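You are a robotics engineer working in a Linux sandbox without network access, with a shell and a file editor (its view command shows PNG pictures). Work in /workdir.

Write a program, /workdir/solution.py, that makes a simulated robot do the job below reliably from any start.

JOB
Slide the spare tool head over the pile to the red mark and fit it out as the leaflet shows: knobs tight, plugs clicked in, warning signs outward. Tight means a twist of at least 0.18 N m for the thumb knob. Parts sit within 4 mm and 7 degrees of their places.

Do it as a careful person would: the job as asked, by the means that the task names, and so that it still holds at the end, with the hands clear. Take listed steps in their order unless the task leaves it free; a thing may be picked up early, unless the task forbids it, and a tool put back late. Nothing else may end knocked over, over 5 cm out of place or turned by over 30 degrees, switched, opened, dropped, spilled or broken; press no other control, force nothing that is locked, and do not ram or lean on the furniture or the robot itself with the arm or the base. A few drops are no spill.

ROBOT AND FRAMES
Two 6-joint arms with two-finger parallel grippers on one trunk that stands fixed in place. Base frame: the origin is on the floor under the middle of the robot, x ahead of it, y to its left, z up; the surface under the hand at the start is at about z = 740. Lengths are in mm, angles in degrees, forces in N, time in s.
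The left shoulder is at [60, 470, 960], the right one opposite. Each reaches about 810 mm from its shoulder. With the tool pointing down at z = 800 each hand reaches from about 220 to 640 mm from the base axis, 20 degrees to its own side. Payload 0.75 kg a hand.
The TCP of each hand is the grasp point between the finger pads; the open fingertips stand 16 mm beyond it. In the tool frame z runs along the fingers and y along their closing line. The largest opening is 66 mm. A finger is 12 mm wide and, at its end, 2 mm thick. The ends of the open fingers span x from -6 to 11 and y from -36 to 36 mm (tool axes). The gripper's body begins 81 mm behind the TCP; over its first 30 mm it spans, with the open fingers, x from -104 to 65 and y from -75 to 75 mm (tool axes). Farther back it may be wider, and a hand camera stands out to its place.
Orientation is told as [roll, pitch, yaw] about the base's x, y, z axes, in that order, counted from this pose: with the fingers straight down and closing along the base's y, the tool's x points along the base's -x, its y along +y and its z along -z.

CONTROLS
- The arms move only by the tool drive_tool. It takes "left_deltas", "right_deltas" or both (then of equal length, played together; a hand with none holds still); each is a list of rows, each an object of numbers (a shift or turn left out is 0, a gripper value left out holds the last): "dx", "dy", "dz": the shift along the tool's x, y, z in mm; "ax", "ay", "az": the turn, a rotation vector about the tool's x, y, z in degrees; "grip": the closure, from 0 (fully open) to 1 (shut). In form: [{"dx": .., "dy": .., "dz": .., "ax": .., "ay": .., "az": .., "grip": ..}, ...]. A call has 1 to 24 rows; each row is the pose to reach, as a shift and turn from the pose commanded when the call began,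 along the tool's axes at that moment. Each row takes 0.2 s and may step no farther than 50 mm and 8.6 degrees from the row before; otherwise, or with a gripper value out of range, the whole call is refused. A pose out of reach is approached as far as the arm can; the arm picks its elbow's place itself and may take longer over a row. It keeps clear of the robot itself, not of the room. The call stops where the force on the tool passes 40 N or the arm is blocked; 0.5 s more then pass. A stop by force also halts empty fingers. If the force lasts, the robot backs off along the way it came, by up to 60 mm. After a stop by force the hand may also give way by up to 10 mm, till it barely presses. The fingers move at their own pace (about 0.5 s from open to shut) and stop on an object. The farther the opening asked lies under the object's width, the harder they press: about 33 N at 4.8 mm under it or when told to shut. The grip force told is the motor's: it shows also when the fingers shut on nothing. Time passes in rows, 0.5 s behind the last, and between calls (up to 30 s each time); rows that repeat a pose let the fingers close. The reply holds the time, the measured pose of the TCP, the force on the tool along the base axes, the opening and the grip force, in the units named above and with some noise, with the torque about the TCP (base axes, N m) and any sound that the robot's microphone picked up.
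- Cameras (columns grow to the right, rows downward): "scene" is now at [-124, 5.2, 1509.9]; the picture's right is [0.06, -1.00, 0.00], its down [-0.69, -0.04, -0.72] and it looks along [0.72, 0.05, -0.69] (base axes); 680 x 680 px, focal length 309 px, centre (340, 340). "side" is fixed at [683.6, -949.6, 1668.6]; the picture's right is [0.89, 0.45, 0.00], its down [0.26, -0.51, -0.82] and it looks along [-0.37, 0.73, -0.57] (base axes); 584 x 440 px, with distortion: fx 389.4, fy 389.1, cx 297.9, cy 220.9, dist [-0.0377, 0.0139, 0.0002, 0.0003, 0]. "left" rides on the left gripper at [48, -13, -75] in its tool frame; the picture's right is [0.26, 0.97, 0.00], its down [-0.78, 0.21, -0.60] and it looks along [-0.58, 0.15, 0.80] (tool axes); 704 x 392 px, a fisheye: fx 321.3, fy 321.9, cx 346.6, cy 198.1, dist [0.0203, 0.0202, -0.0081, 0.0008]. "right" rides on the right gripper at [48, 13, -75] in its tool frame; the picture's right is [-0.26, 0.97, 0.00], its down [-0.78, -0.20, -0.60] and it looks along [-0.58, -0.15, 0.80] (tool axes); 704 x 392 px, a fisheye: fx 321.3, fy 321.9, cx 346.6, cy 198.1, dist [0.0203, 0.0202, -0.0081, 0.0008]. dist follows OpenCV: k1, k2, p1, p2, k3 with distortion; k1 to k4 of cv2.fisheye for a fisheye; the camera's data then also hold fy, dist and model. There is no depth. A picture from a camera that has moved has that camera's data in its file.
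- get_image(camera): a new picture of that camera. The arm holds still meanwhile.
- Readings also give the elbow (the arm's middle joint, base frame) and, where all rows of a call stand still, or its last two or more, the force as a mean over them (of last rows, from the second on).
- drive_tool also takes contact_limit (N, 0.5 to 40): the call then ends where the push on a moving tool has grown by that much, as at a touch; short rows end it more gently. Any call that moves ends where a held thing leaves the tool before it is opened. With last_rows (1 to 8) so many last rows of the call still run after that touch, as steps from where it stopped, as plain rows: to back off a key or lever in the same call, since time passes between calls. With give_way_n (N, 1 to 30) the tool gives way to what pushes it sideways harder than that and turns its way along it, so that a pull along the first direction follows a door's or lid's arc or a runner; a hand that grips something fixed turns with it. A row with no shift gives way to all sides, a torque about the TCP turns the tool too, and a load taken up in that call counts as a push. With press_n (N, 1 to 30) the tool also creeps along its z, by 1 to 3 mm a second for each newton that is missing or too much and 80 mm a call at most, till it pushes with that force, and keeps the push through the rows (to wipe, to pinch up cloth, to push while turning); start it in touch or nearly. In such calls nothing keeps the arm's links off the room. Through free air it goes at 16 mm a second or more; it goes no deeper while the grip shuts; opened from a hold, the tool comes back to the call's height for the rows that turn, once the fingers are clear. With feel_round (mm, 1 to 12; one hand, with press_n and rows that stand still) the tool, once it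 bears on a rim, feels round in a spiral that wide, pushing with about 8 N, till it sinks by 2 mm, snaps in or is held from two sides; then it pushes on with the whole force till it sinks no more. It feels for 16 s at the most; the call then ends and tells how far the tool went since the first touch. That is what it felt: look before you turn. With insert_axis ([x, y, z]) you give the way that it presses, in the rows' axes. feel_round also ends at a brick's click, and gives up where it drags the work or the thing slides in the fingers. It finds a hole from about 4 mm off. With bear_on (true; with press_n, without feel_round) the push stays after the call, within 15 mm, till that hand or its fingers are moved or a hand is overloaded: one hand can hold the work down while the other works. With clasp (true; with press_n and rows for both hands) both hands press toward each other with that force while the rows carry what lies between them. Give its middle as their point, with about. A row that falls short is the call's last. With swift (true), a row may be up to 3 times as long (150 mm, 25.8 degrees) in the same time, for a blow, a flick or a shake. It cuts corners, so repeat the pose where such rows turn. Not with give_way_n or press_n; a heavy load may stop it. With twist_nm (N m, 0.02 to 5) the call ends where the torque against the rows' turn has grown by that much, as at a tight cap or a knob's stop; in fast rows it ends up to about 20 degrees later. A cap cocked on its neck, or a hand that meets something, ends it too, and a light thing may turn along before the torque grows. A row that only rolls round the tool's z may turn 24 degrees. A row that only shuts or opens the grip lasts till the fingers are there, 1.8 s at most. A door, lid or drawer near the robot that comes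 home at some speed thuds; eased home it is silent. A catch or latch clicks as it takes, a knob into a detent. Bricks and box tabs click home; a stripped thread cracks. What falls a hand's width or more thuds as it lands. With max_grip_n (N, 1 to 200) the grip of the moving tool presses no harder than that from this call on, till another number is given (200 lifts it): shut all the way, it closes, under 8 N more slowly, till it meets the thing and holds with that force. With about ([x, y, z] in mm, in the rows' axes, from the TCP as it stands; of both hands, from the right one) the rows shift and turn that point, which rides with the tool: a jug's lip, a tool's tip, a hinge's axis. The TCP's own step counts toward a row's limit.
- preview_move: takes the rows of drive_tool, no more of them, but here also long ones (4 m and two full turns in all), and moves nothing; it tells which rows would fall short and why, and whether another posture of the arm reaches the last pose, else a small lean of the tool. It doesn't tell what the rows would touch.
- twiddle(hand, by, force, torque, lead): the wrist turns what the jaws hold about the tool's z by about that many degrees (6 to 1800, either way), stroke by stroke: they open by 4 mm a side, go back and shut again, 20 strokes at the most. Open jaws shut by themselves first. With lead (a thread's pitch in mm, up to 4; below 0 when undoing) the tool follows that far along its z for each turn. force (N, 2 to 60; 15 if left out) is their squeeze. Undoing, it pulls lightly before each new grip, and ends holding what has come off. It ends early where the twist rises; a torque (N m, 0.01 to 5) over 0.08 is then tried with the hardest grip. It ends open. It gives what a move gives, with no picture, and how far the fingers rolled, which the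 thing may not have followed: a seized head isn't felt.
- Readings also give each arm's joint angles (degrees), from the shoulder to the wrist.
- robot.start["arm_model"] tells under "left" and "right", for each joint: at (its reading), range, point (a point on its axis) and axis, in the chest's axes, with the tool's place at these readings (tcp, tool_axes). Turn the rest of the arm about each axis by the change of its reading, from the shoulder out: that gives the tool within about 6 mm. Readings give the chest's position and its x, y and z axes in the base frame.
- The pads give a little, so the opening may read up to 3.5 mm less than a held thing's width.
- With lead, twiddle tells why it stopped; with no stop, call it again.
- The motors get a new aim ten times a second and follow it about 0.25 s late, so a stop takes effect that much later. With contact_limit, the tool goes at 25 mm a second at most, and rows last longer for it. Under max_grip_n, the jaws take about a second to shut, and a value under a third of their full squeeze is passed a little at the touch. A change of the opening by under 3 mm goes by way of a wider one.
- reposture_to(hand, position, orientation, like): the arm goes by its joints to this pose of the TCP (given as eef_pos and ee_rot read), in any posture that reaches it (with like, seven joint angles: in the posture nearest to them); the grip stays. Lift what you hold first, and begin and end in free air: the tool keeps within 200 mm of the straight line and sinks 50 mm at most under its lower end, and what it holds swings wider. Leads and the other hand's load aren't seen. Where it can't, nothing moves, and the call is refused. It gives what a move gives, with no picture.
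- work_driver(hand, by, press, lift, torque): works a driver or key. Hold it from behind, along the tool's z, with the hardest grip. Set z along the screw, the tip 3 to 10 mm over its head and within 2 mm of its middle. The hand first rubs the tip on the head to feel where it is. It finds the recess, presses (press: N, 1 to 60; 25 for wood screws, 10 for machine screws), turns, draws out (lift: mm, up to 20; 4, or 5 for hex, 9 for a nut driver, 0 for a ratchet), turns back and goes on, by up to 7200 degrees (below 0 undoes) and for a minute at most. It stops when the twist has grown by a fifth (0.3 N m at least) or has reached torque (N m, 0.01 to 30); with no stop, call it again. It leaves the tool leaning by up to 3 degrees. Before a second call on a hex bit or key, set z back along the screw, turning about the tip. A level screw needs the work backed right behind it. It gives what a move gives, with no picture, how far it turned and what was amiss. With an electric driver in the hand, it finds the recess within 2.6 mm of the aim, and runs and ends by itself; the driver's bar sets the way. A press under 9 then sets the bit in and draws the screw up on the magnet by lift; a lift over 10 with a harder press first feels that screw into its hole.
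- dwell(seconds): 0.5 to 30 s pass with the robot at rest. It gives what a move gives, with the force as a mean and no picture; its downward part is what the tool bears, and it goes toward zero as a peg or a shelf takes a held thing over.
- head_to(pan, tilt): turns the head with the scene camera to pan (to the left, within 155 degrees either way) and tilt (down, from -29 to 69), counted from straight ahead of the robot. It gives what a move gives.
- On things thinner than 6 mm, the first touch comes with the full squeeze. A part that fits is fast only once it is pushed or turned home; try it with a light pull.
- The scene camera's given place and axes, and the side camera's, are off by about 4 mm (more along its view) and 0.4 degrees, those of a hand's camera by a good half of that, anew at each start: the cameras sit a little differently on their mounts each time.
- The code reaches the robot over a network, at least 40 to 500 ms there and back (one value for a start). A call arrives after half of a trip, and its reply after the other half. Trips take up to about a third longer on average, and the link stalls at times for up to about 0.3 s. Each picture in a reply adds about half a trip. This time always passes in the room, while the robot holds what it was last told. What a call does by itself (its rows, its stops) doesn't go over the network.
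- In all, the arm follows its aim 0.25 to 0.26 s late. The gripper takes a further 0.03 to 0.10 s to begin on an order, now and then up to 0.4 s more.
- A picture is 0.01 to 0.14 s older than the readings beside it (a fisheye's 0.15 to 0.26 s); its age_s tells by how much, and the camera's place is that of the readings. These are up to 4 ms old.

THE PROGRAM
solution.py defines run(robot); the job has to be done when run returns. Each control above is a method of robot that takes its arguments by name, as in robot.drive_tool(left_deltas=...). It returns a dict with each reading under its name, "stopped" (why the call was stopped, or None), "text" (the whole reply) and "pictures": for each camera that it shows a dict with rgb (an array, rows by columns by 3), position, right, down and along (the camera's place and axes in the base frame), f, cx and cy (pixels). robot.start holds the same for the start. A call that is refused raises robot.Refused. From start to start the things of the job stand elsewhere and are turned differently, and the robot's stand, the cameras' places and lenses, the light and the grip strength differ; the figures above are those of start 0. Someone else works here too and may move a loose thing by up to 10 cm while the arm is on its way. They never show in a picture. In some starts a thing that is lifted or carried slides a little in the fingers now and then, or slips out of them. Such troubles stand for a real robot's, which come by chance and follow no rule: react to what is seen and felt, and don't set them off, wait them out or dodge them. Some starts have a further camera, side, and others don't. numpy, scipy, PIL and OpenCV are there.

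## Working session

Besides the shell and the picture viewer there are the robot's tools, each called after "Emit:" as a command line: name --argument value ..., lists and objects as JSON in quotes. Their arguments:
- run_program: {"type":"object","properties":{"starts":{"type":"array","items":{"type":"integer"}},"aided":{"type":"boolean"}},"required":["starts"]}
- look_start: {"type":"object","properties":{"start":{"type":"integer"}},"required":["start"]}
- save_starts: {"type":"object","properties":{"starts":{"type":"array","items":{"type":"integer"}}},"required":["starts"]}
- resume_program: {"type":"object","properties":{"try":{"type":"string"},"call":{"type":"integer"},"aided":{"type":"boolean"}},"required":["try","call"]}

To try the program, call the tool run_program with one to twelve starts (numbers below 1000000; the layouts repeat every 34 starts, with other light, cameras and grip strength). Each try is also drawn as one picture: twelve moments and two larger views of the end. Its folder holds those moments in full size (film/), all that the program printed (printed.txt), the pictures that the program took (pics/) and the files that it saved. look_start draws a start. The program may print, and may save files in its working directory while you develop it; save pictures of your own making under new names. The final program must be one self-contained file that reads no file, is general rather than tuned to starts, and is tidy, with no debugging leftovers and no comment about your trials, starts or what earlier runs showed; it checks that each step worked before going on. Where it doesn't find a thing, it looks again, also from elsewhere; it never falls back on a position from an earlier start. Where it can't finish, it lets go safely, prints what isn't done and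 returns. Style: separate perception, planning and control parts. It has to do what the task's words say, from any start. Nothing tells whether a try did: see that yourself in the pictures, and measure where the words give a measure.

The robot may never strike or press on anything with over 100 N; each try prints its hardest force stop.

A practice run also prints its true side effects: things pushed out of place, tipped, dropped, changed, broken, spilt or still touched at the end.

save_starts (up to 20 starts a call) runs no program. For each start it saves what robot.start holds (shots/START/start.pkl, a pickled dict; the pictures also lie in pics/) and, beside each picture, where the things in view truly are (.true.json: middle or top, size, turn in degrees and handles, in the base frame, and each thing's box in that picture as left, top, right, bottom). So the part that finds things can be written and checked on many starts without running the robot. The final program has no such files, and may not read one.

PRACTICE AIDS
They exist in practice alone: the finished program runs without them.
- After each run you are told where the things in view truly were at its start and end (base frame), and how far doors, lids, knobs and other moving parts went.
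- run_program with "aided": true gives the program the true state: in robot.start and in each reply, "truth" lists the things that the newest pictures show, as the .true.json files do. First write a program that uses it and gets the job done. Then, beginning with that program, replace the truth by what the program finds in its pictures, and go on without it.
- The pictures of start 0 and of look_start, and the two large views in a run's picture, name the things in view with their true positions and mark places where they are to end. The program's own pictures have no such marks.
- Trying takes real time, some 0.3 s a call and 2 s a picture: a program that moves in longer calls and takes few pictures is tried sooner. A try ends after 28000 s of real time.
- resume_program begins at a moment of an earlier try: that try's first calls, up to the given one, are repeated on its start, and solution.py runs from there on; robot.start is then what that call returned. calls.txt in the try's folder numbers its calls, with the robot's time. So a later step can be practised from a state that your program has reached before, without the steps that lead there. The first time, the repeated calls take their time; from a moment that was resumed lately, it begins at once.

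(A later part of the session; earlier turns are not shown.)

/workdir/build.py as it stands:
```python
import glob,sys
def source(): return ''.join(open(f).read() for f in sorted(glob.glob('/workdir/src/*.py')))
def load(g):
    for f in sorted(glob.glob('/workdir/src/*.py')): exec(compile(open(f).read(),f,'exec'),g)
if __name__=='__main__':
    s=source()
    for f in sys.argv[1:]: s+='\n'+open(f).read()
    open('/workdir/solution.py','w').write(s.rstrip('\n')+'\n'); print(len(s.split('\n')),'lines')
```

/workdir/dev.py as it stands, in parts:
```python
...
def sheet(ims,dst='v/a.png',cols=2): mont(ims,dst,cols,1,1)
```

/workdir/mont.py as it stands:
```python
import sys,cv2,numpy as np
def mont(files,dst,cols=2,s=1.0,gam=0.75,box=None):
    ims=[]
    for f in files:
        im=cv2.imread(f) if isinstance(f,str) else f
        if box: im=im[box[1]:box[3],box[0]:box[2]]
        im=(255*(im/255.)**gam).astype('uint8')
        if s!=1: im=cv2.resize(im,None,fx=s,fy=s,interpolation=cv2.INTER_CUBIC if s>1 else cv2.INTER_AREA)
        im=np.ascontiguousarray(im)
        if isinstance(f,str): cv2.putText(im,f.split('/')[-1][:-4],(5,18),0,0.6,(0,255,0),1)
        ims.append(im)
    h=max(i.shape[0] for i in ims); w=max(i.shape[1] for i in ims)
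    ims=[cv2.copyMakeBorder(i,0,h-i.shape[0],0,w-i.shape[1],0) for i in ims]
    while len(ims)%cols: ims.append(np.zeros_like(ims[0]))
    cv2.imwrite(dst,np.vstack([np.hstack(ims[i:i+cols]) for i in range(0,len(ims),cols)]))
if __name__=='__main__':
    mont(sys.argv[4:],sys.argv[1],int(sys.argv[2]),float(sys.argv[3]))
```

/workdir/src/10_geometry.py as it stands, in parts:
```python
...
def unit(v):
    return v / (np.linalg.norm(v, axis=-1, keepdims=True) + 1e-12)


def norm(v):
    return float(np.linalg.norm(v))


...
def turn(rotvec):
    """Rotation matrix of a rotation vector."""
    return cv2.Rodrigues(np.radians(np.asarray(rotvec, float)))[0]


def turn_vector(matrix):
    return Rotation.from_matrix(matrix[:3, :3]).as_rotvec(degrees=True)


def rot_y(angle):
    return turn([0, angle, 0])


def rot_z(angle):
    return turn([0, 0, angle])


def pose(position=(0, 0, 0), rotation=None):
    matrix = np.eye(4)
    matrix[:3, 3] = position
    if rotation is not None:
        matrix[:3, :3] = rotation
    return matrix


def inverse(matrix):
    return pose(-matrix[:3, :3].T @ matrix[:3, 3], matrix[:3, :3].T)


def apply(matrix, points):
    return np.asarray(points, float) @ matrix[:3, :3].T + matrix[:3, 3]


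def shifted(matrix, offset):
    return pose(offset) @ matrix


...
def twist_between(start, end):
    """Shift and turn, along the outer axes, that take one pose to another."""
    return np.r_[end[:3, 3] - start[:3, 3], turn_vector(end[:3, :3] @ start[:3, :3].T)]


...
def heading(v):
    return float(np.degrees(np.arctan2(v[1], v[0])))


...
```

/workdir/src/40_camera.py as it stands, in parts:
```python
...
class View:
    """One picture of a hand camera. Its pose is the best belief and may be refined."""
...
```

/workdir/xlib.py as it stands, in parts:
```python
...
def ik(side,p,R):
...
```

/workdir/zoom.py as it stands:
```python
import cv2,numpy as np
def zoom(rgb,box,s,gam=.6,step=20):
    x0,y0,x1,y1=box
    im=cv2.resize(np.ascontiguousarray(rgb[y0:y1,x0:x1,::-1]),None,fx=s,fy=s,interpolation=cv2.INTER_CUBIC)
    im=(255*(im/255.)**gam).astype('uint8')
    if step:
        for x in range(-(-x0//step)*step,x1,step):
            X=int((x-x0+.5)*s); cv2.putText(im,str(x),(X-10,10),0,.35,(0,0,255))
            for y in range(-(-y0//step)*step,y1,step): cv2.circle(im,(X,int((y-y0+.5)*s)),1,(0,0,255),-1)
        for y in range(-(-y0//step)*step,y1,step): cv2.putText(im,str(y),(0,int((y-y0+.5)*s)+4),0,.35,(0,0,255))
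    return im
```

View /workdir/v/a.png

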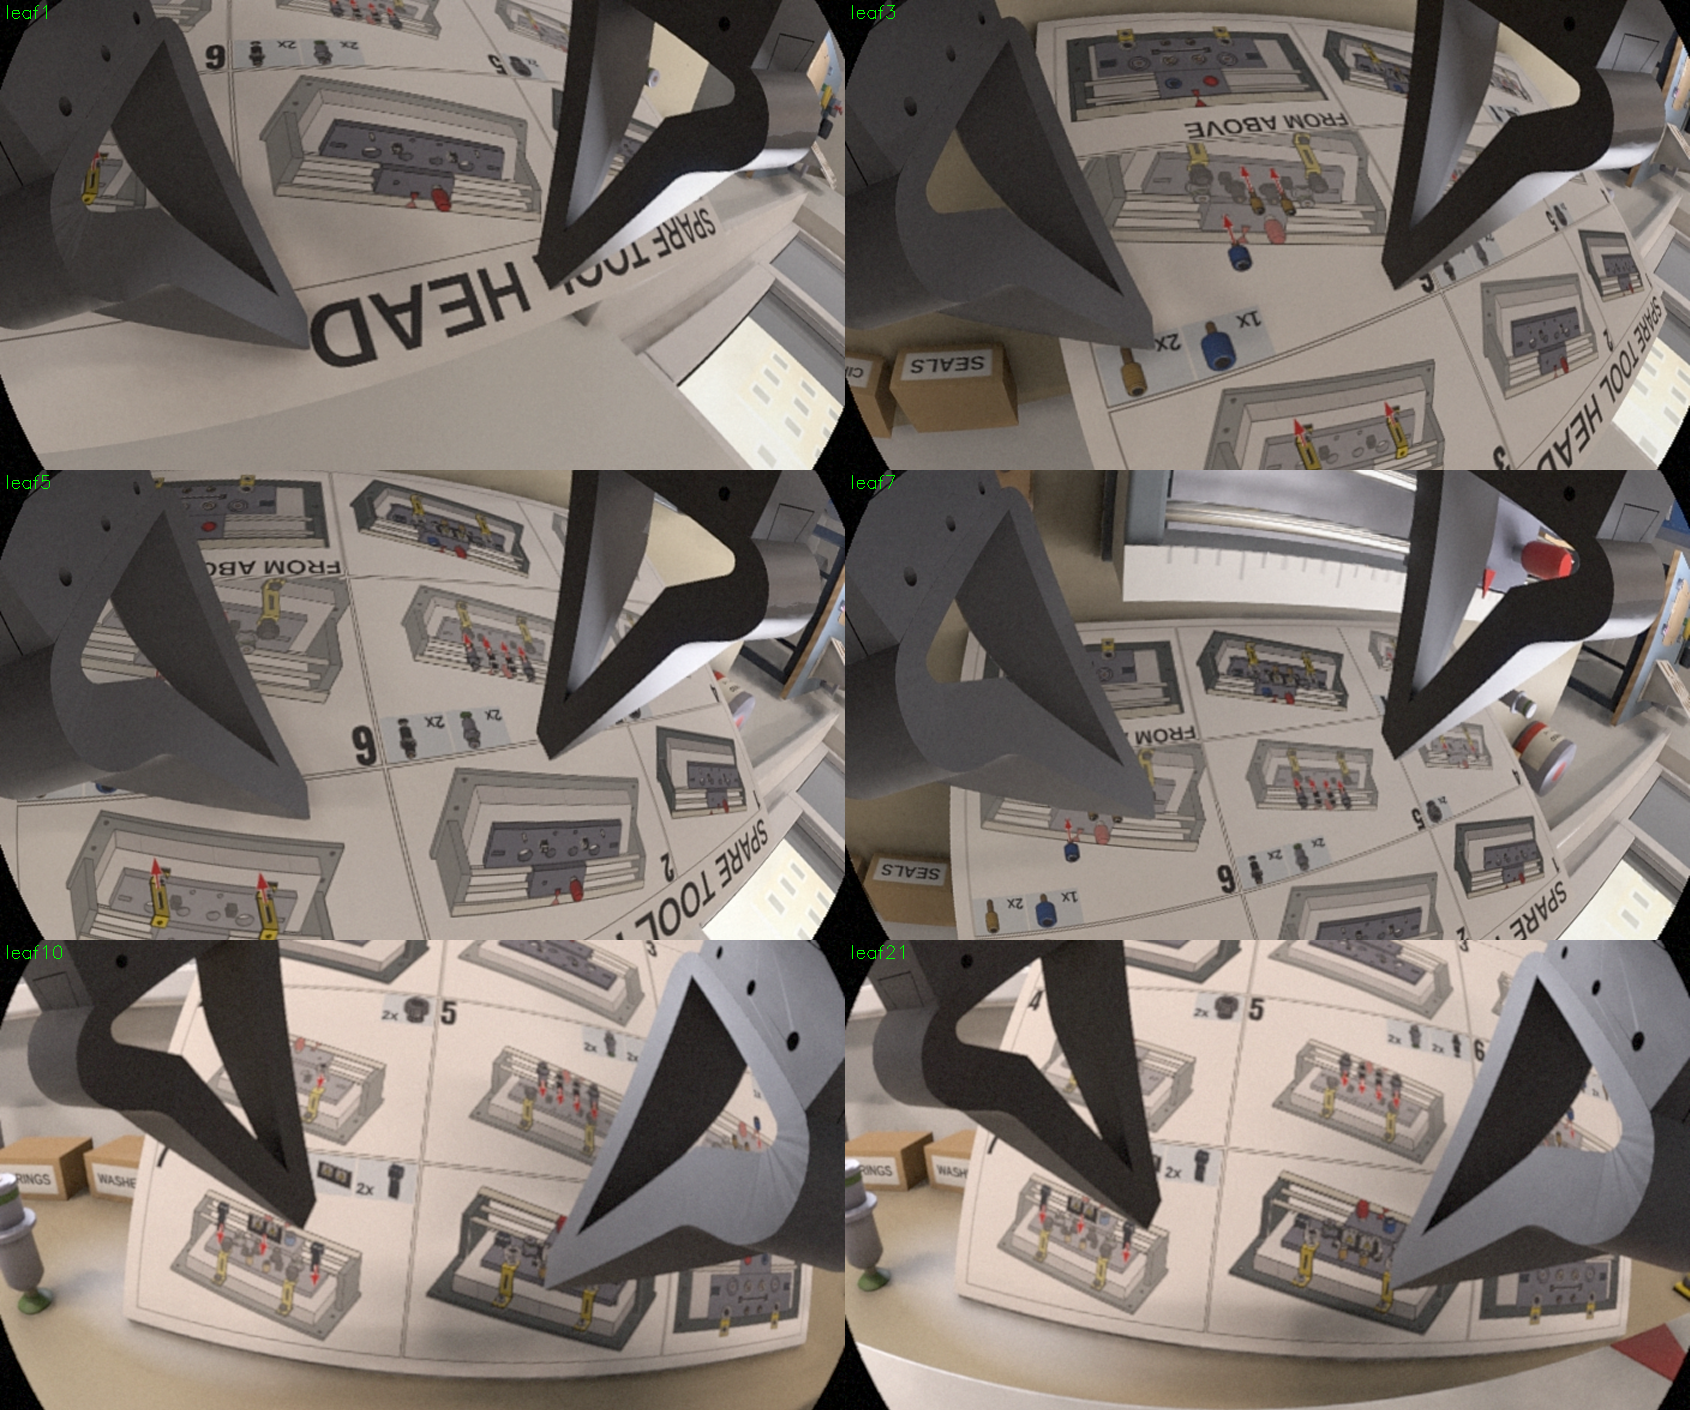

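```bash
cd /workdir; cat > t1.py <<'E'
from dev import *
def cr(n,c,s=5,w=50,h=70):
    im=cv2.imread(f'runs/004_start6/cap/{n}.png'); x,y=c
    return (255*(cv2.resize(im[max(0,y-h):y+h,x-w:x+w],None,fx=s,fy=s,interpolation=cv2.INTER_CUBIC)/255.)**.65).astype('uint8')
ims=[cr('fs1',(352,205),4),cr('ls1',(370,165),4),cr('ls1',(450,60),4),cr('vv1',(340,160),4),cr('tk1',(337,190),4),cr('ss1',(342,188),4),cr('rg1',(345,175),4),cr('sg4',(305,90),4)]
sheet(ims,cols=4)
E
python t1.py;  python mont.py v/b.png 3 0.7 runs/004_start6/cap/{fs0,fs2,ls0,ls2,ls20,ls22,bn0,bn2,vv0,ss0,ss2,ss3,ss5,tk0,tk2}.png
```

```text
(no output)
```

View /workdir/v/a.png

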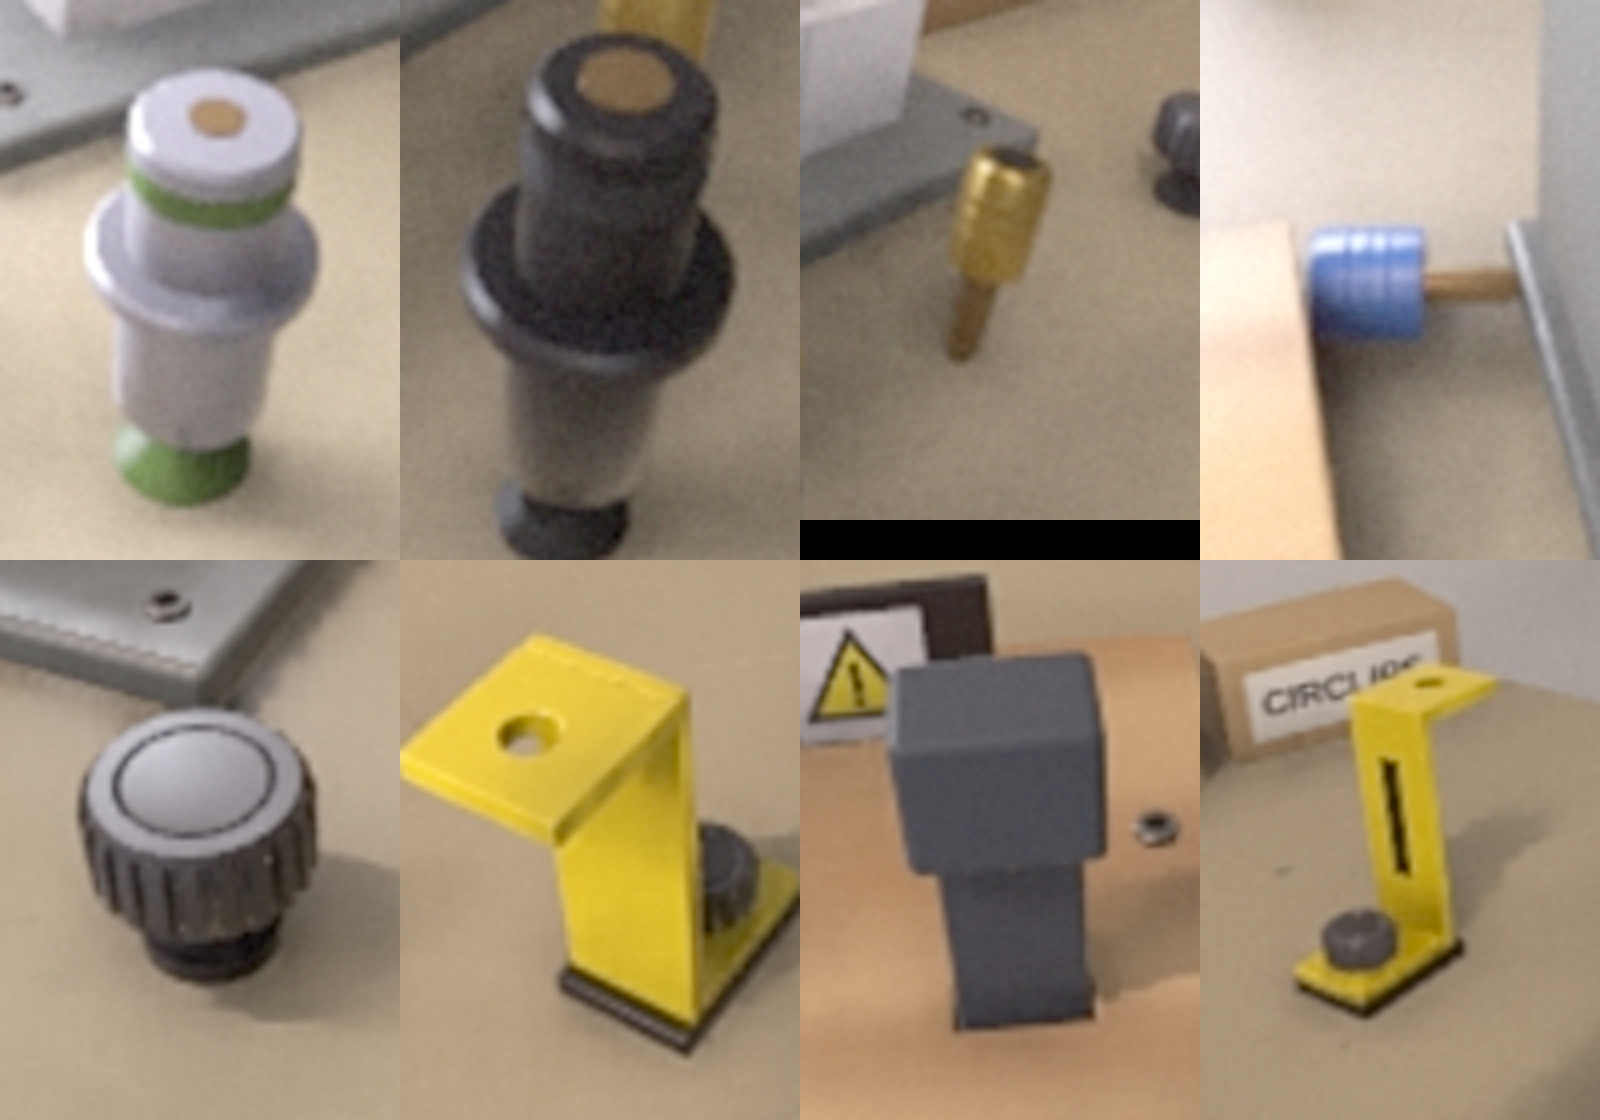

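View /workdir/v/b.png

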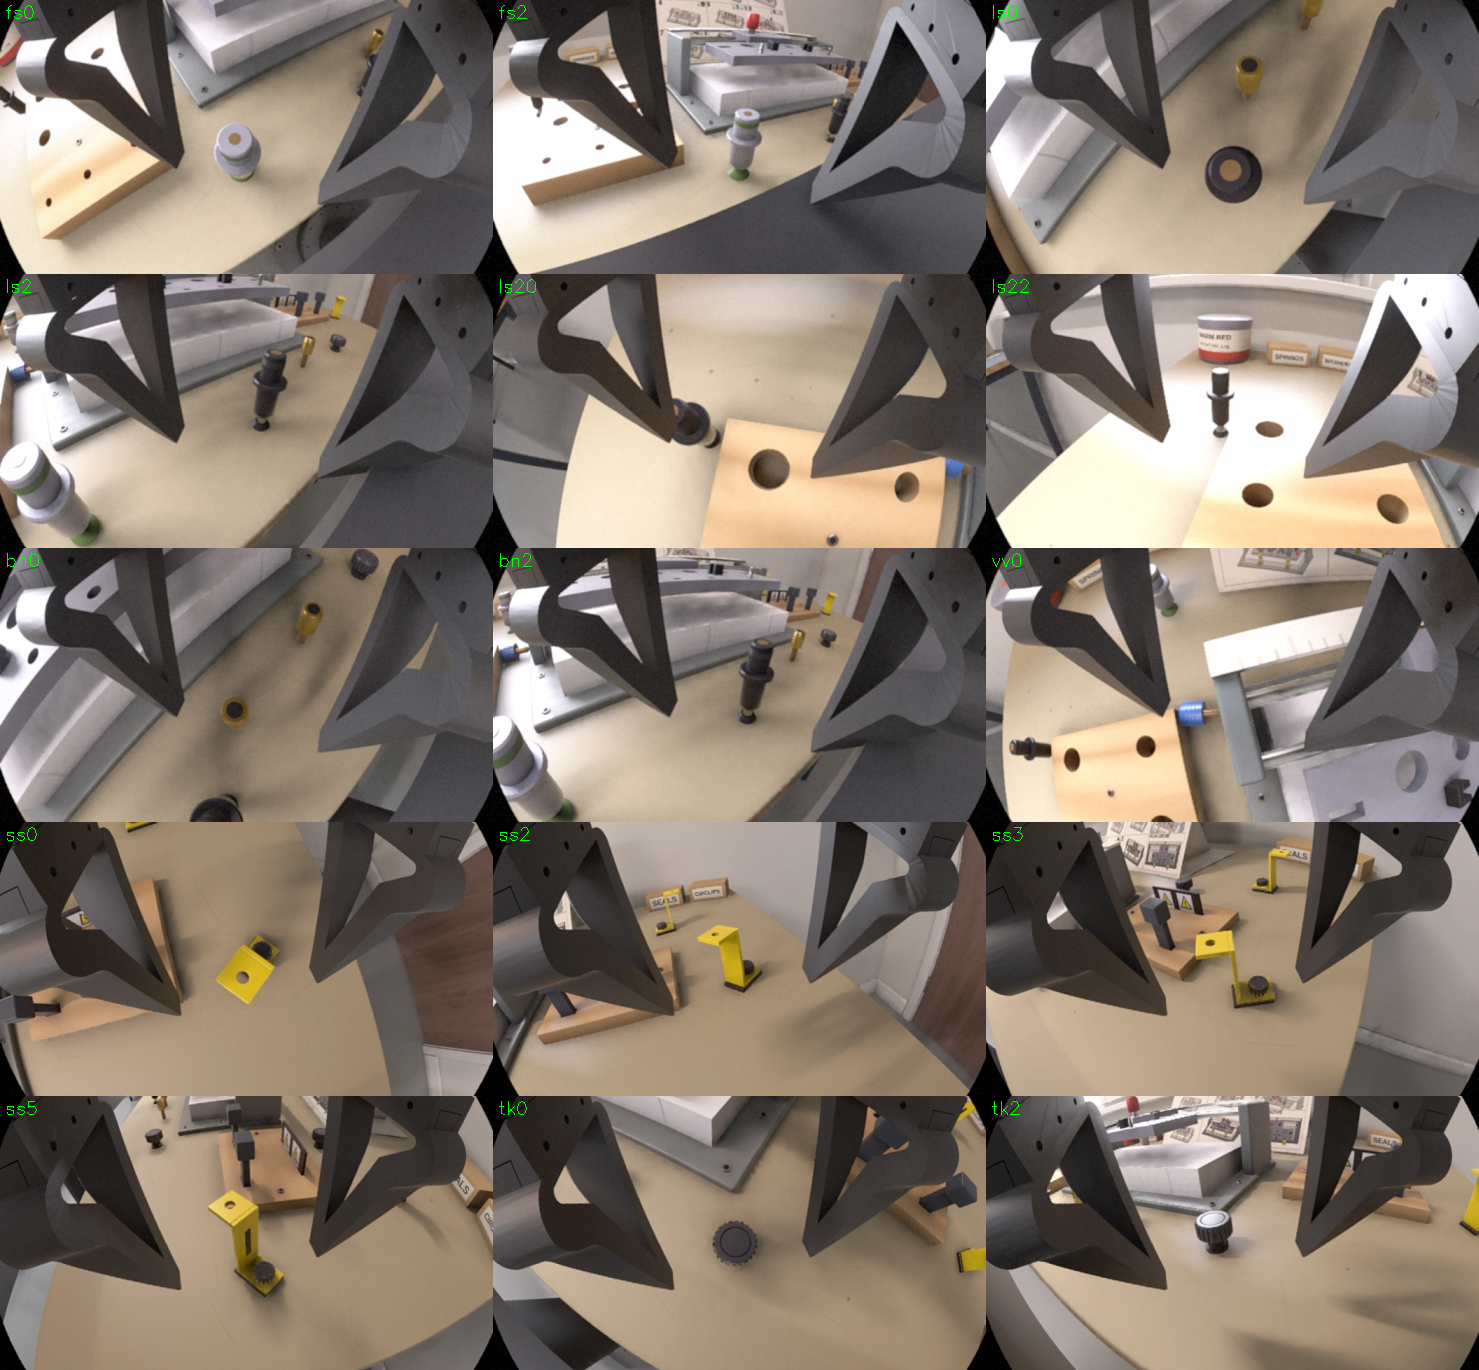

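```bash
cd /workdir; cat > src/15_linkage.py <<'E'


DOWNWARD = np.diag([-1.0, 1.0, -1.0])       # the tool's axes at roll, pitch and yaw 0


def leaning(azimuth, lean):
    """Tool axes with the fingers pointing down and, by lean, toward an azimuth."""
    return rot_z(azimuth) @ rot_y(-lean) @ DOWNWARD


class Linkage:
    """One arm's joints: waist, shoulder, elbow, forearm roll, wrist pitch, wrist roll."""

    UPPER, FORE, HAND = vec(60, 0, 300), 300.0, 199.7
    AXES = np.eye(3)[[2, 1, 1, 2, 1, 2]]
    STRETCH = 602.0         # the farthest that the wrist is sent from the shoulder

    def __init__(self, shoulder):
        self.shoulder = np.array(shoulder, float)

    def frames(self, joints):
        """The frame of each joint, and last that of the tool."""
        links = [0 * UP, self.UPPER, 0 * UP, self.FORE * UP, 0 * UP, self.HAND * UP]
        chain = [pose(self.shoulder)]
        for axis, angle, link in zip(self.AXES, joints, links):
            chain.append(chain[-1] @ pose(rotation=turn(axis * angle)) @ pose(link))
        return chain

    def tool(self, joints):
        return self.frames(joints)[-1]

    def jacobian(self, joints):
        """Twist of the tool per degree of each joint."""
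        *frames, tool = self.frames(joints)
        axes = np.array([f[:3, :3] @ axis for f, axis in zip(frames, self.AXES)])
        levers = tool[:3, 3] - np.array([f[:3, 3] for f in frames])
        return np.c_[np.radians(np.cross(axes, levers)), axes].T

    def wrist(self, tools):
        """The wrist's place as seen from the shoulder; takes stacks of poses too."""
        return tools[..., :3, 3] - self.HAND * tools[..., :3, 2] - self.shoulder

    def stretch(self, tools):
        return np.linalg.norm(self.wrist(tools), axis=-1)

    def joints(self, tools):
        """Joint angles, elbow up, for a pose or a stack of poses."""
        x, y, z = np.moveaxis(self.wrist(tools), -1, 0)
        a, b, c = norm(self.UPPER), self.FORE, self.stretch(tools)
        crank = np.arctan2(self.UPPER[0], self.UPPER[2])
        waist = np.arctan2(y, x)
        rise = np.arccos(np.clip((a * a + c * c - b * b) / (2 * a * c), -1, 1))
        shoulder = np.arctan2(np.hypot(x, y), z) - rise - crank
        elbow = np.arccos(np.clip((c * c - a * a - b * b) / (2 * a * b), -1, 1)) + crank
        forearm = Rotation.from_euler("ZY", np.stack([waist, shoulder + elbow], -1)).as_matrix()
        m = np.swapaxes(forearm, -1, -2) @ tools[..., :3, :3]
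        return np.degrees(np.stack([
            waist, shoulder, elbow, np.arctan2(m[..., 1, 2], m[..., 0, 2]),
            np.arccos(m[..., 2, 2].clip(-1, 1)), np.arctan2(m[..., 2, 1], -m[..., 2, 0])], -1))

    def reaches(self, tools, spare=0.0):
        """Are the poses within reach, and away from the wrist's flip and end stops?"""
        joints = np.abs(self.joints(tools))
        return ((self.stretch(tools) <= self.STRETCH - spare) & (joints[..., 3] < 100)
                & (joints[..., 4] > 14) & (joints[..., 4] < 122) & (joints[..., 5] < 168))

    def pulled_in(self, tool, spare):
        """The pose, drawn level toward the shoulder as far as the reach demands."""
        wrist = self.wrist(tool)
        room = np.sqrt((self.STRETCH - spare) ** 2 - wrist[2] ** 2)
        level = wrist * (1, 1, 0)
        return shifted(tool, -unit(level) * max(0.0, norm(level) - room))
E
cat > xarm.py <<'E'
"logging arm for data collection"
import sys,os,pickle,time
import build; build.load(globals())
np.set_printoptions(suppress=True,precision=2,linewidth=170)
LOG=[]
class XArm:
    def __init__(s,robot,side):
        s.r=robot; s.n=side; s.L=Linkage((60,470 if side=='left' else -470,960)); s.last=robot.start; s.cmd=s.tool.copy()
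        P=robot.start['pictures'][side]; s.mount=inverse(s.tool)@View(P).read_pose
    @property
    def tool(s): return pose(s.last[s.n+'_eef_pos'],Rotation.from_euler('xyz',s.last[s.n+'_ee_rot'],degrees=True).as_matrix()@DOWNWARD)
    def drive(s,poses,grip=None,tag='',**kw):
        for i in range(0,len(poses),24):
            part=poses[i:i+24]; rows=[]
            for p in part:
                d=inverse(s.cmd)@p; rows.append(dict(zip(('dx','dy','dz','ax','ay','az'),map(float,np.r_[d[:3,3],turn_vector(d)]))))
                if grip is not None: rows[-1]['grip']=float(grip)
            before=(s.cmd,s.tool)
            s.last=s.r.drive_tool(**{s.n+'_deltas':rows},**kw); s.cmd=part[-1]
            LOG.append(dict(side=s.n,tag=tag,before=before,rows=part,tool=s.tool,t=s.last['time_s'],F=np.r_[s.last[s.n+'_wrist_force'],s.last[s.n+'_moment']],stopped=s.last['stopped'],text=s.last['text']))
            if s.last['stopped'] or 'out of reach' in s.last['text']:
                print('STOP',tag,s.last['stopped'],s.last['text'][:300]); s.cmd=s.tool; return False
        return True
    def line(s,a,b,step=40):
        qa,qb=s.L.joints(a),s.L.joints(b); n=1
        while True:
            ps=[s.L.tool(qa+(qb-qa)*i/n) for i in range(n+1)]
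            if all(norm(w[:3])<step and norm(w[3:])<8.2 for w in map(twist_between,ps,ps[1:])): return ps[1:]
            n+=1
    def go(s,T,safe=None,hold=1,**kw):
        way=[s.cmd]
        if safe: way+=[s.L.pulled_in(shifted(p,UP*max(0,safe-p[2,3])),8) for p in(s.cmd,T)]
        way.append(T)
        return s.drive(sum([s.line(a,b) for a,b in zip(way,way[1:]) if norm(twist_between(a,b))>1e-6],[])+[T]*hold,**kw)
    def pic(s,tag,cam=None):
        r=s.r.get_image(camera=cam or s.n); P=r['pictures'][cam or s.n]
        os.makedirs('cap',exist_ok=True)
        pickle.dump(dict(pic=P,state={k:v for k,v in s.last.items() if k!='pictures'},truth=r.get('truth'),side=s.n,cmd=s.cmd),open(f'cap/{tag}.pkl','wb'))
        return r
    def look(s,target,R,dist,mix=.5):
        c=s.mount[:3,3]; d=unit(s.mount[:3,2]*(1-mix)-unit(c)*mix)
        return pose(np.array(target)-R@(c+d*dist),R)
    def az(s,p): return heading(np.array(p)-s.L.shoulder)
def low(T):
    pts=[[0,y,16] for y in(-36,36)]+[[x,y,z] for x in(-25,25) for y in(-75,75) for z in(-81,-115)]+[[65,0,-70],[-104,0,-105]]
    return apply(T,pts)[:,2].min()
def savelog(): pickle.dump(LOG,open('log.pkl','wb'))
E
cat > solution.py <<'E'
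import sys; sys.path.insert(0,'/workdir')
from xarm import *
def run(robot):
    rng=np.random.default_rng(int(robot.start['left_eef_pos'][0]*10))
    A={s:XArm(robot,s) for s in('left','right')}
    T={}
    def note(r):
        for t in r.get('truth') or []: T[(t['name'],tuple(t['centre']))]=t
    tr=robot.start['truth']; print(type(tr)); note(robot.start)
    park={s:pose((330,g*480,1060),leaning(0,10)) for s,g in(('left',1),('right',-1))}
    for s in A: A[s].pic(s[0]+'start'); A[s].go(park[s],safe=1000)
    try:
      for s,g in(('left',1),('right',-1)):
        a=A[s]; k=0
        for (az,d,z,t) in[(20,400,1010,10),(-10,400,1010,10),(-40,420,1010,10),(-60,470,1010,10),(-45,560,1010,25),(-20,540,1000,20),(10,540,1000,20)]:
            P=pose(a.L.shoulder*(1,1,0)+rot_z(g*az)@vec(d,0,z),leaning(g*az,t)); a.go(P,tag='survey'); note(a.pic(f'{s[0]}sv{k}')); k+=1
        H=[t for t in T.values() if t['name']=='spare tool head'][0]; H=vec(H['centre'][0]+1,H['centre'][1]-1,838)
        k=0
        while k<16:
            tgt=H+vec(rng.uniform(-50,30),rng.uniform(-110,110),0)
            R=leaning(a.az(tgt)+rng.uniform(-50,50),rng.uniform(0,50))@rot_z(rng.uniform(-25,25))
            P=a.look(tgt,R,rng.uniform(170,300),.8)
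            if not a.L.reaches(P,3) or low(P)<925: continue
            a.go(P,safe=960,tag='head'); note(a.pic(f'{s[0]}h{k}')); k+=1
        for i,t in enumerate(sorted(T.values(),key=lambda t:t['name'])):
            c=np.array(t['centre'])
            if t['name'] in('spare tool head','leaflet') or (t['name'] in('sheet separator','thumb knob','rear guide','sucker guard'))!=(s=='right'): continue
            k=0
            for tries in range(300):
                R=leaning(a.az(c)+rng.uniform(-60,60),rng.uniform(5,55)); P=a.look(c,R,rng.uniform(125,190),.9)
                near=abs(P[0,3]-H[0])<190 and abs(P[1,3]-H[1]+20)<300
                if not a.L.reaches(P,3) or low(P)<(925 if near and not (P[0,3]<H[0]-130 and c[0]<H[0]-110) else 835) or a.L.wrist(P)[0]<130 or P[0,3]>H[0]+170: continue
                a.go(P,safe=960,tag='part'); a.pic(f"{''.join(w[0] for w in t['name'].split())}{i}_{k}"); k+=1
                if k==3: break
        a.go(park[s],safe=1000)
    finally: savelog(); pickle.dump(list(T.values()),open('truth.pkl','wb'))
E
python - <<'E'
from xarm import *
import xlib
L=Linkage((60,470,960)); q=vec(-40,30,60,20,70,-30); T=L.tool(q); print(L.joints(T), xlib.ik('left',T[:3,3],T[:3,:3]), L.joints(np.array([T,T])).shape, L.reaches(T))
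J=L.jacobian(q); print(J@vec(.1,.1,.1,.1,.1,.1), twist_between(T,L.tool(q+.1)))
E
```

```text
[-40.  30.  60.  20.  70. -30.] [ 40.  30.   0.  60. -20.  70.  30.] (2, 6) True
[ 0.36  1.45 -1.64  0.31  0.16  0.05] [ 0.36  1.45 -1.64  0.31  0.16  0.05]
```

Emit:
run_program --starts '[2,9,17]' --aided true

```text
start 2: the program ran to its end; ended at 145 s after 106 calls; force stops 0; side effects: none; picture: runs/007_start2/film.png
truly, at the start (base frame, mm): lifting sucker middle [466.0, 233.0, 777.0], turned -45.0 degrees; forwarding sucker middle [615.0, 179.0, 777.0], turned 0.0 degrees; sheet separator middle [328.0, -16.0, 774.0], turned -74.0 degrees; rear guide middle [495.0, -290.0, 777.0], turned -90.0 degrees; lifting sucker middle [350.0, 179.0, 777.0], turned 117.0 degrees; forwarding sucker middle [638.0, 244.0, 777.0], turned 125.0 degrees; sheet separator middle [296.0, -174.0, 774.0], turned -49.0 degrees; rear guide middle [495.0, -380.0, 777.0], turned -90.0 degrees; sucker guard middle [565.0, -335.0, 764.0], turned -90.0 degrees; blower nozzle middle [639.0, 370.0, 763.0], turned -74.0 degrees; thumb knob middle [727.0, -327.0, 754.0], turned 114.0 degrees; blower nozzle middle [346.0, 505.0, 763.0], turned -15.0 degrees; thumb knob middle [352.0, -73.0, 754.0], turned -165.0 degrees; vacuum valve middle [306.0, 332.0, 761.0], turned -96.0 degrees; spare tool head middle [489.0, 21.0, 836.0], slid to 0.0 (shut 0.0, open 40.0)
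truly, at the end (base frame, mm): lifting sucker middle [466.0, 233.0, 777.0], turned -45.0 degrees; forwarding sucker middle [615.0, 179.0, 777.0], turned 0.0 degrees; sheet separator middle [328.0, -16.0, 774.0], turned -74.0 degrees; rear guide middle [495.0, -290.0, 777.0], turned -90.0 degrees; lifting sucker middle [350.0, 179.0, 777.0], turned 117.0 degrees; forwarding sucker middle [638.0, 244.0, 777.0], turned 125.0 degrees; sheet separator middle [296.0, -174.0, 774.0], turned -49.0 degrees; rear guide middle [495.0, -380.0, 777.0], turned -90.0 degrees; sucker guard middle [565.0, -335.0, 764.0], turned -90.0 degrees; blower nozzle middle [639.0, 370.0, 763.0], turned -74.0 degrees; thumb knob middle [727.0, -327.0, 754.0], turned 114.0 degrees; blower nozzle middle [346.0, 505.0, 763.0], turned -15.0 degrees; thumb knob middle [352.0, -73.0, 754.0], turned -165.0 degrees; vacuum valve middle [306.0, 332.0, 761.0], turned -96.0 degrees
truly, parts that move: spare tool head slides from 0 (shut) to 40 (open) mm: 0 at the start, 0 to 0 on the way, 0 at the end
<class 'list'>

start 9: the program ran to its end; ended at 159 s after 102 calls; force stops 0; side effects: none; picture: runs/007_start9/film.png
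truly, at the start (base frame, mm): lifting sucker middle [349.0, 322.0, 777.0], turned 156.0 degrees; forwarding sucker middle [351.0, 36.0, 777.0], turned -10.0 degrees; sheet separator middle [377.0, -347.0, 774.0], turned 110.0 degrees; rear guide middle [495.0, -290.0, 777.0], turned -90.0 degrees; lifting sucker middle [459.0, 225.0, 777.0], turned -121.0 degrees; forwarding sucker middle [468.0, 472.0, 777.0], turned -27.0 degrees; sheet separator middle [641.0, -362.0, 774.0], turned -11.0 degrees; rear guide middle [495.0, -380.0, 777.0], turned -90.0 degrees; sucker guard middle [565.0, -335.0, 764.0], turned -90.0 degrees; blower nozzle middle [353.0, 117.0, 763.0], turned -175.0 degrees; thumb knob middle [340.0, -139.0, 754.0], turned 97.0 degrees; blower nozzle middle [552.0, 235.0, 763.0], turned -48.0 degrees; thumb knob middle [327.0, -402.0, 754.0], turned -8.0 degrees; vacuum valve middle [294.0, 272.0, 761.0], turned 112.0 degrees; spare tool head middle [489.0, 21.0, 836.0], slid to 0.0 (shut 0.0, open 40.0)
truly, at the end (base frame, mm): lifting sucker middle [349.0, 322.0, 777.0], turned 156.0 degrees; forwarding sucker middle [351.0, 36.0, 777.0], turned -10.0 degrees; sheet separator middle [377.0, -347.0, 774.0], turned 110.0 degrees; rear guide middle [495.0, -290.0, 777.0], turned -90.0 degrees; lifting sucker middle [459.0, 225.0, 777.0], turned -121.0 degrees; forwarding sucker middle [468.0, 472.0, 777.0], turned -27.0 degrees; sheet separator middle [641.0, -362.0, 774.0], turned -11.0 degrees; rear guide middle [495.0, -380.0, 777.0], turned -90.0 degrees; sucker guard middle [565.0, -335.0, 764.0], turned -90.0 degrees; blower nozzle middle [353.0, 117.0, 763.0], turned -175.0 degrees; thumb knob middle [340.0, -139.0, 754.0], turned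 97.0 degrees; blower nozzle middle [552.0, 235.0, 763.0], turned -48.0 degrees; thumb knob middle [327.0, -402.0, 754.0], turned -8.0 degrees; vacuum valve middle [294.0, 272.0, 761.0], turned 112.0 degrees
truly, parts that move: spare tool head slides from 0 (shut) to 40 (open) mm: 0 at the start, 0 to 0 on the way, 0 at the end
<class 'list'>

start 17: the program ran to its end; ended at 129 s after 108 calls; force stops 0; side effects: none; picture: runs/007_start17/film.png
truly, at the start (base frame, mm): lifting sucker middle [323.0, 139.0, 777.0], turned -95.0 degrees; forwarding sucker middle [599.0, 274.0, 777.0], turned -18.0 degrees; sheet separator middle [642.0, -274.0, 774.0], turned -157.0 degrees; rear guide middle [495.0, -290.0, 777.0], turned -90.0 degrees; lifting sucker middle [377.0, 204.0, 777.0], turned 155.0 degrees; forwarding sucker middle [383.0, 5.0, 777.0], turned -114.0 degrees; sheet separator middle [295.0, -420.0, 774.0], turned 3.0 degrees; rear guide middle [495.0, -380.0, 777.0], turned -90.0 degrees; sucker guard middle [565.0, -335.0, 764.0], turned -90.0 degrees; blower nozzle middle [353.0, 362.0, 766.0], turned 19.0 degrees; thumb knob middle [299.0, -274.0, 754.0], turned -80.0 degrees; blower nozzle middle [356.0, 85.0, 763.0], turned 113.0 degrees; thumb knob middle [386.0, -365.0, 754.0], turned 179.0 degrees; vacuum valve middle [477.0, 186.0, 771.0], turned 84.0 degrees; spare tool head middle [489.0, 21.0, 836.0], slid to 0.0 (shut 0.0, open 40.0)
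truly, at the end (base frame, mm): lifting sucker middle [323.0, 139.0, 777.0], turned -95.0 degrees; forwarding sucker middle [599.0, 274.0, 777.0], turned -18.0 degrees; sheet separator middle [642.0, -274.0, 774.0], turned -157.0 degrees; rear guide middle [495.0, -290.0, 777.0], turned -90.0 degrees; lifting sucker middle [377.0, 204.0, 777.0], turned 155.0 degrees; forwarding sucker middle [383.0, 5.0, 777.0], turned -114.0 degrees; sheet separator middle [295.0, -420.0, 774.0], turned 3.0 degrees; rear guide middle [495.0, -380.0, 777.0], turned -90.0 degrees; blower nozzle middle [353.0, 362.0, 766.0], turned 19.0 degrees; thumb knob middle [299.0, -274.0, 754.0], turned -80.0 degrees; blower nozzle middle [356.0, 85.0, 763.0], turned 113.0 degrees; thumb knob middle [386.0, -365.0, 754.0], turned 179.0 degrees; vacuum valve middle [477.0, 186.0, 771.0], turned 84.0 degrees
truly, parts that move: spare tool head slides from 0 (shut) to 40 (open) mm: 0 at the start, 0 to 0 on the way, 0 at the end
<class 'list'>
```

```bash
cd /workdir; python mont.py v/a.png 3 0.72 runs/007_start2/cap/{lstart,lsv0,lsv1,lsv2,lsv3,lsv4,lsv5,lsv6,rsv1}.png runs/007_start9/cap/{rstart,rsv0,rsv2,rsv4,rsv5,lsv2}.png runs/007_start17/cap/{lsv2,rsv2,rsv6}.png
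```

```text
[ WARN:0@0.011] global loadsave.cpp:275 findDecoder imread_('runs/007_start2/cap/lstart.png'): can't open/read file: check file path/integrity
Traceback (most recent call last):
  File "/workdir/mont.py", line 17, in <module>
    mont(sys.argv[4:],sys.argv[1],int(sys.argv[2]),float(sys.argv[3]))
    ~~~~^^^^^^^^^^^^^^^^^^^^^^^^^^^^^^^^^^^^^^^^^^^^^^^^^^^^^^^^^^^^^^
  File "/workdir/mont.py", line 7, in mont
    im=(255*(im/255.)**gam).astype('uint8')
             ~~^~~~~
TypeError: unsupported operand type(s) for /: 'NoneType' and 'float'
```

View /workdir/v/a.png

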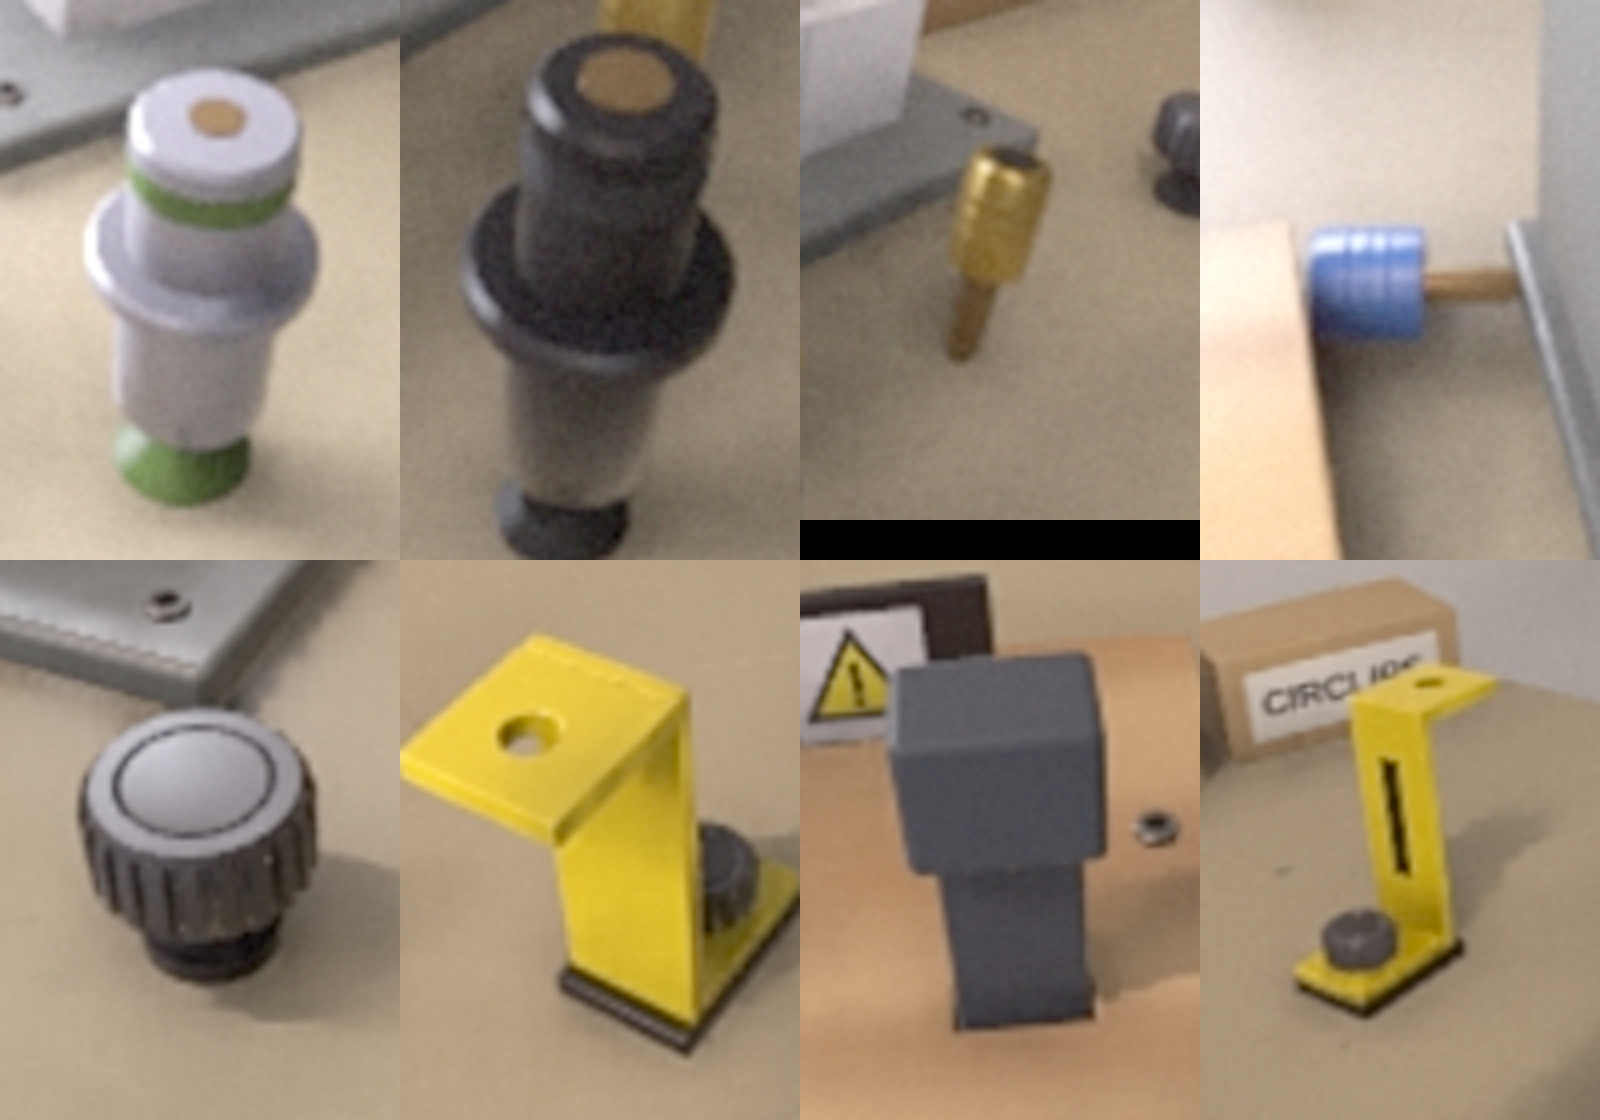

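```bash
cd /workdir; python - <<'E'
s=open('mont.py').read()
s=s.replace("im=cv2.imread(f) if isinstance(f,str) else f","im=f if not isinstance(f,str) else pickle.load(open(f,'rb'))['pic']['rgb'][::-1,::-1,::-1] if f.endswith('pkl') else cv2.imread(f)").replace("import sys,","import pickle,sys,")
open('mont.py','w').write(s)
E
python mont.py v/a.png 3 0.72 runs/007_start2/cap/{lstart,lsv0,lsv1,lsv2,lsv3,lsv4,lsv5,lsv6,rsv1}.pkl runs/007_start9/cap/{rstart,rsv0,rsv2,rsv4,rsv5,lsv2}.pkl runs/007_start17/cap/{lsv2,rsv2,rsv6}.pkl; ls runs/007_start2/cap | tr '\n' ' '
```

```text
lh0.pkl lh1.pkl lh10.pkl lh11.pkl lh12.pkl lh13.pkl lh14.pkl lh15.pkl lh2.pkl lh3.pkl lh4.pkl lh5.pkl lh6.pkl lh7.pkl lh8.pkl lh9.pkl ls6_0.pkl lstart.pkl lsv0.pkl lsv1.pkl lsv2.pkl lsv3.pkl lsv4.pkl lsv5.pkl lsv6.pkl rg11_0.pkl rg11_1.pkl rg11_2.pkl rh0.pkl rh1.pkl rh10.pkl rh11.pkl rh12.pkl rh13.pkl rh14.pkl rh15.pkl rh2.pkl rh3.pkl rh4.pkl rh5.pkl rh6.pkl rh7.pkl rh8.pkl rh9.pkl rstart.pkl rsv0.pkl rsv1.pkl rsv2.pkl rsv3.pkl rsv4.pkl rsv5.pkl rsv6.pkl 
```

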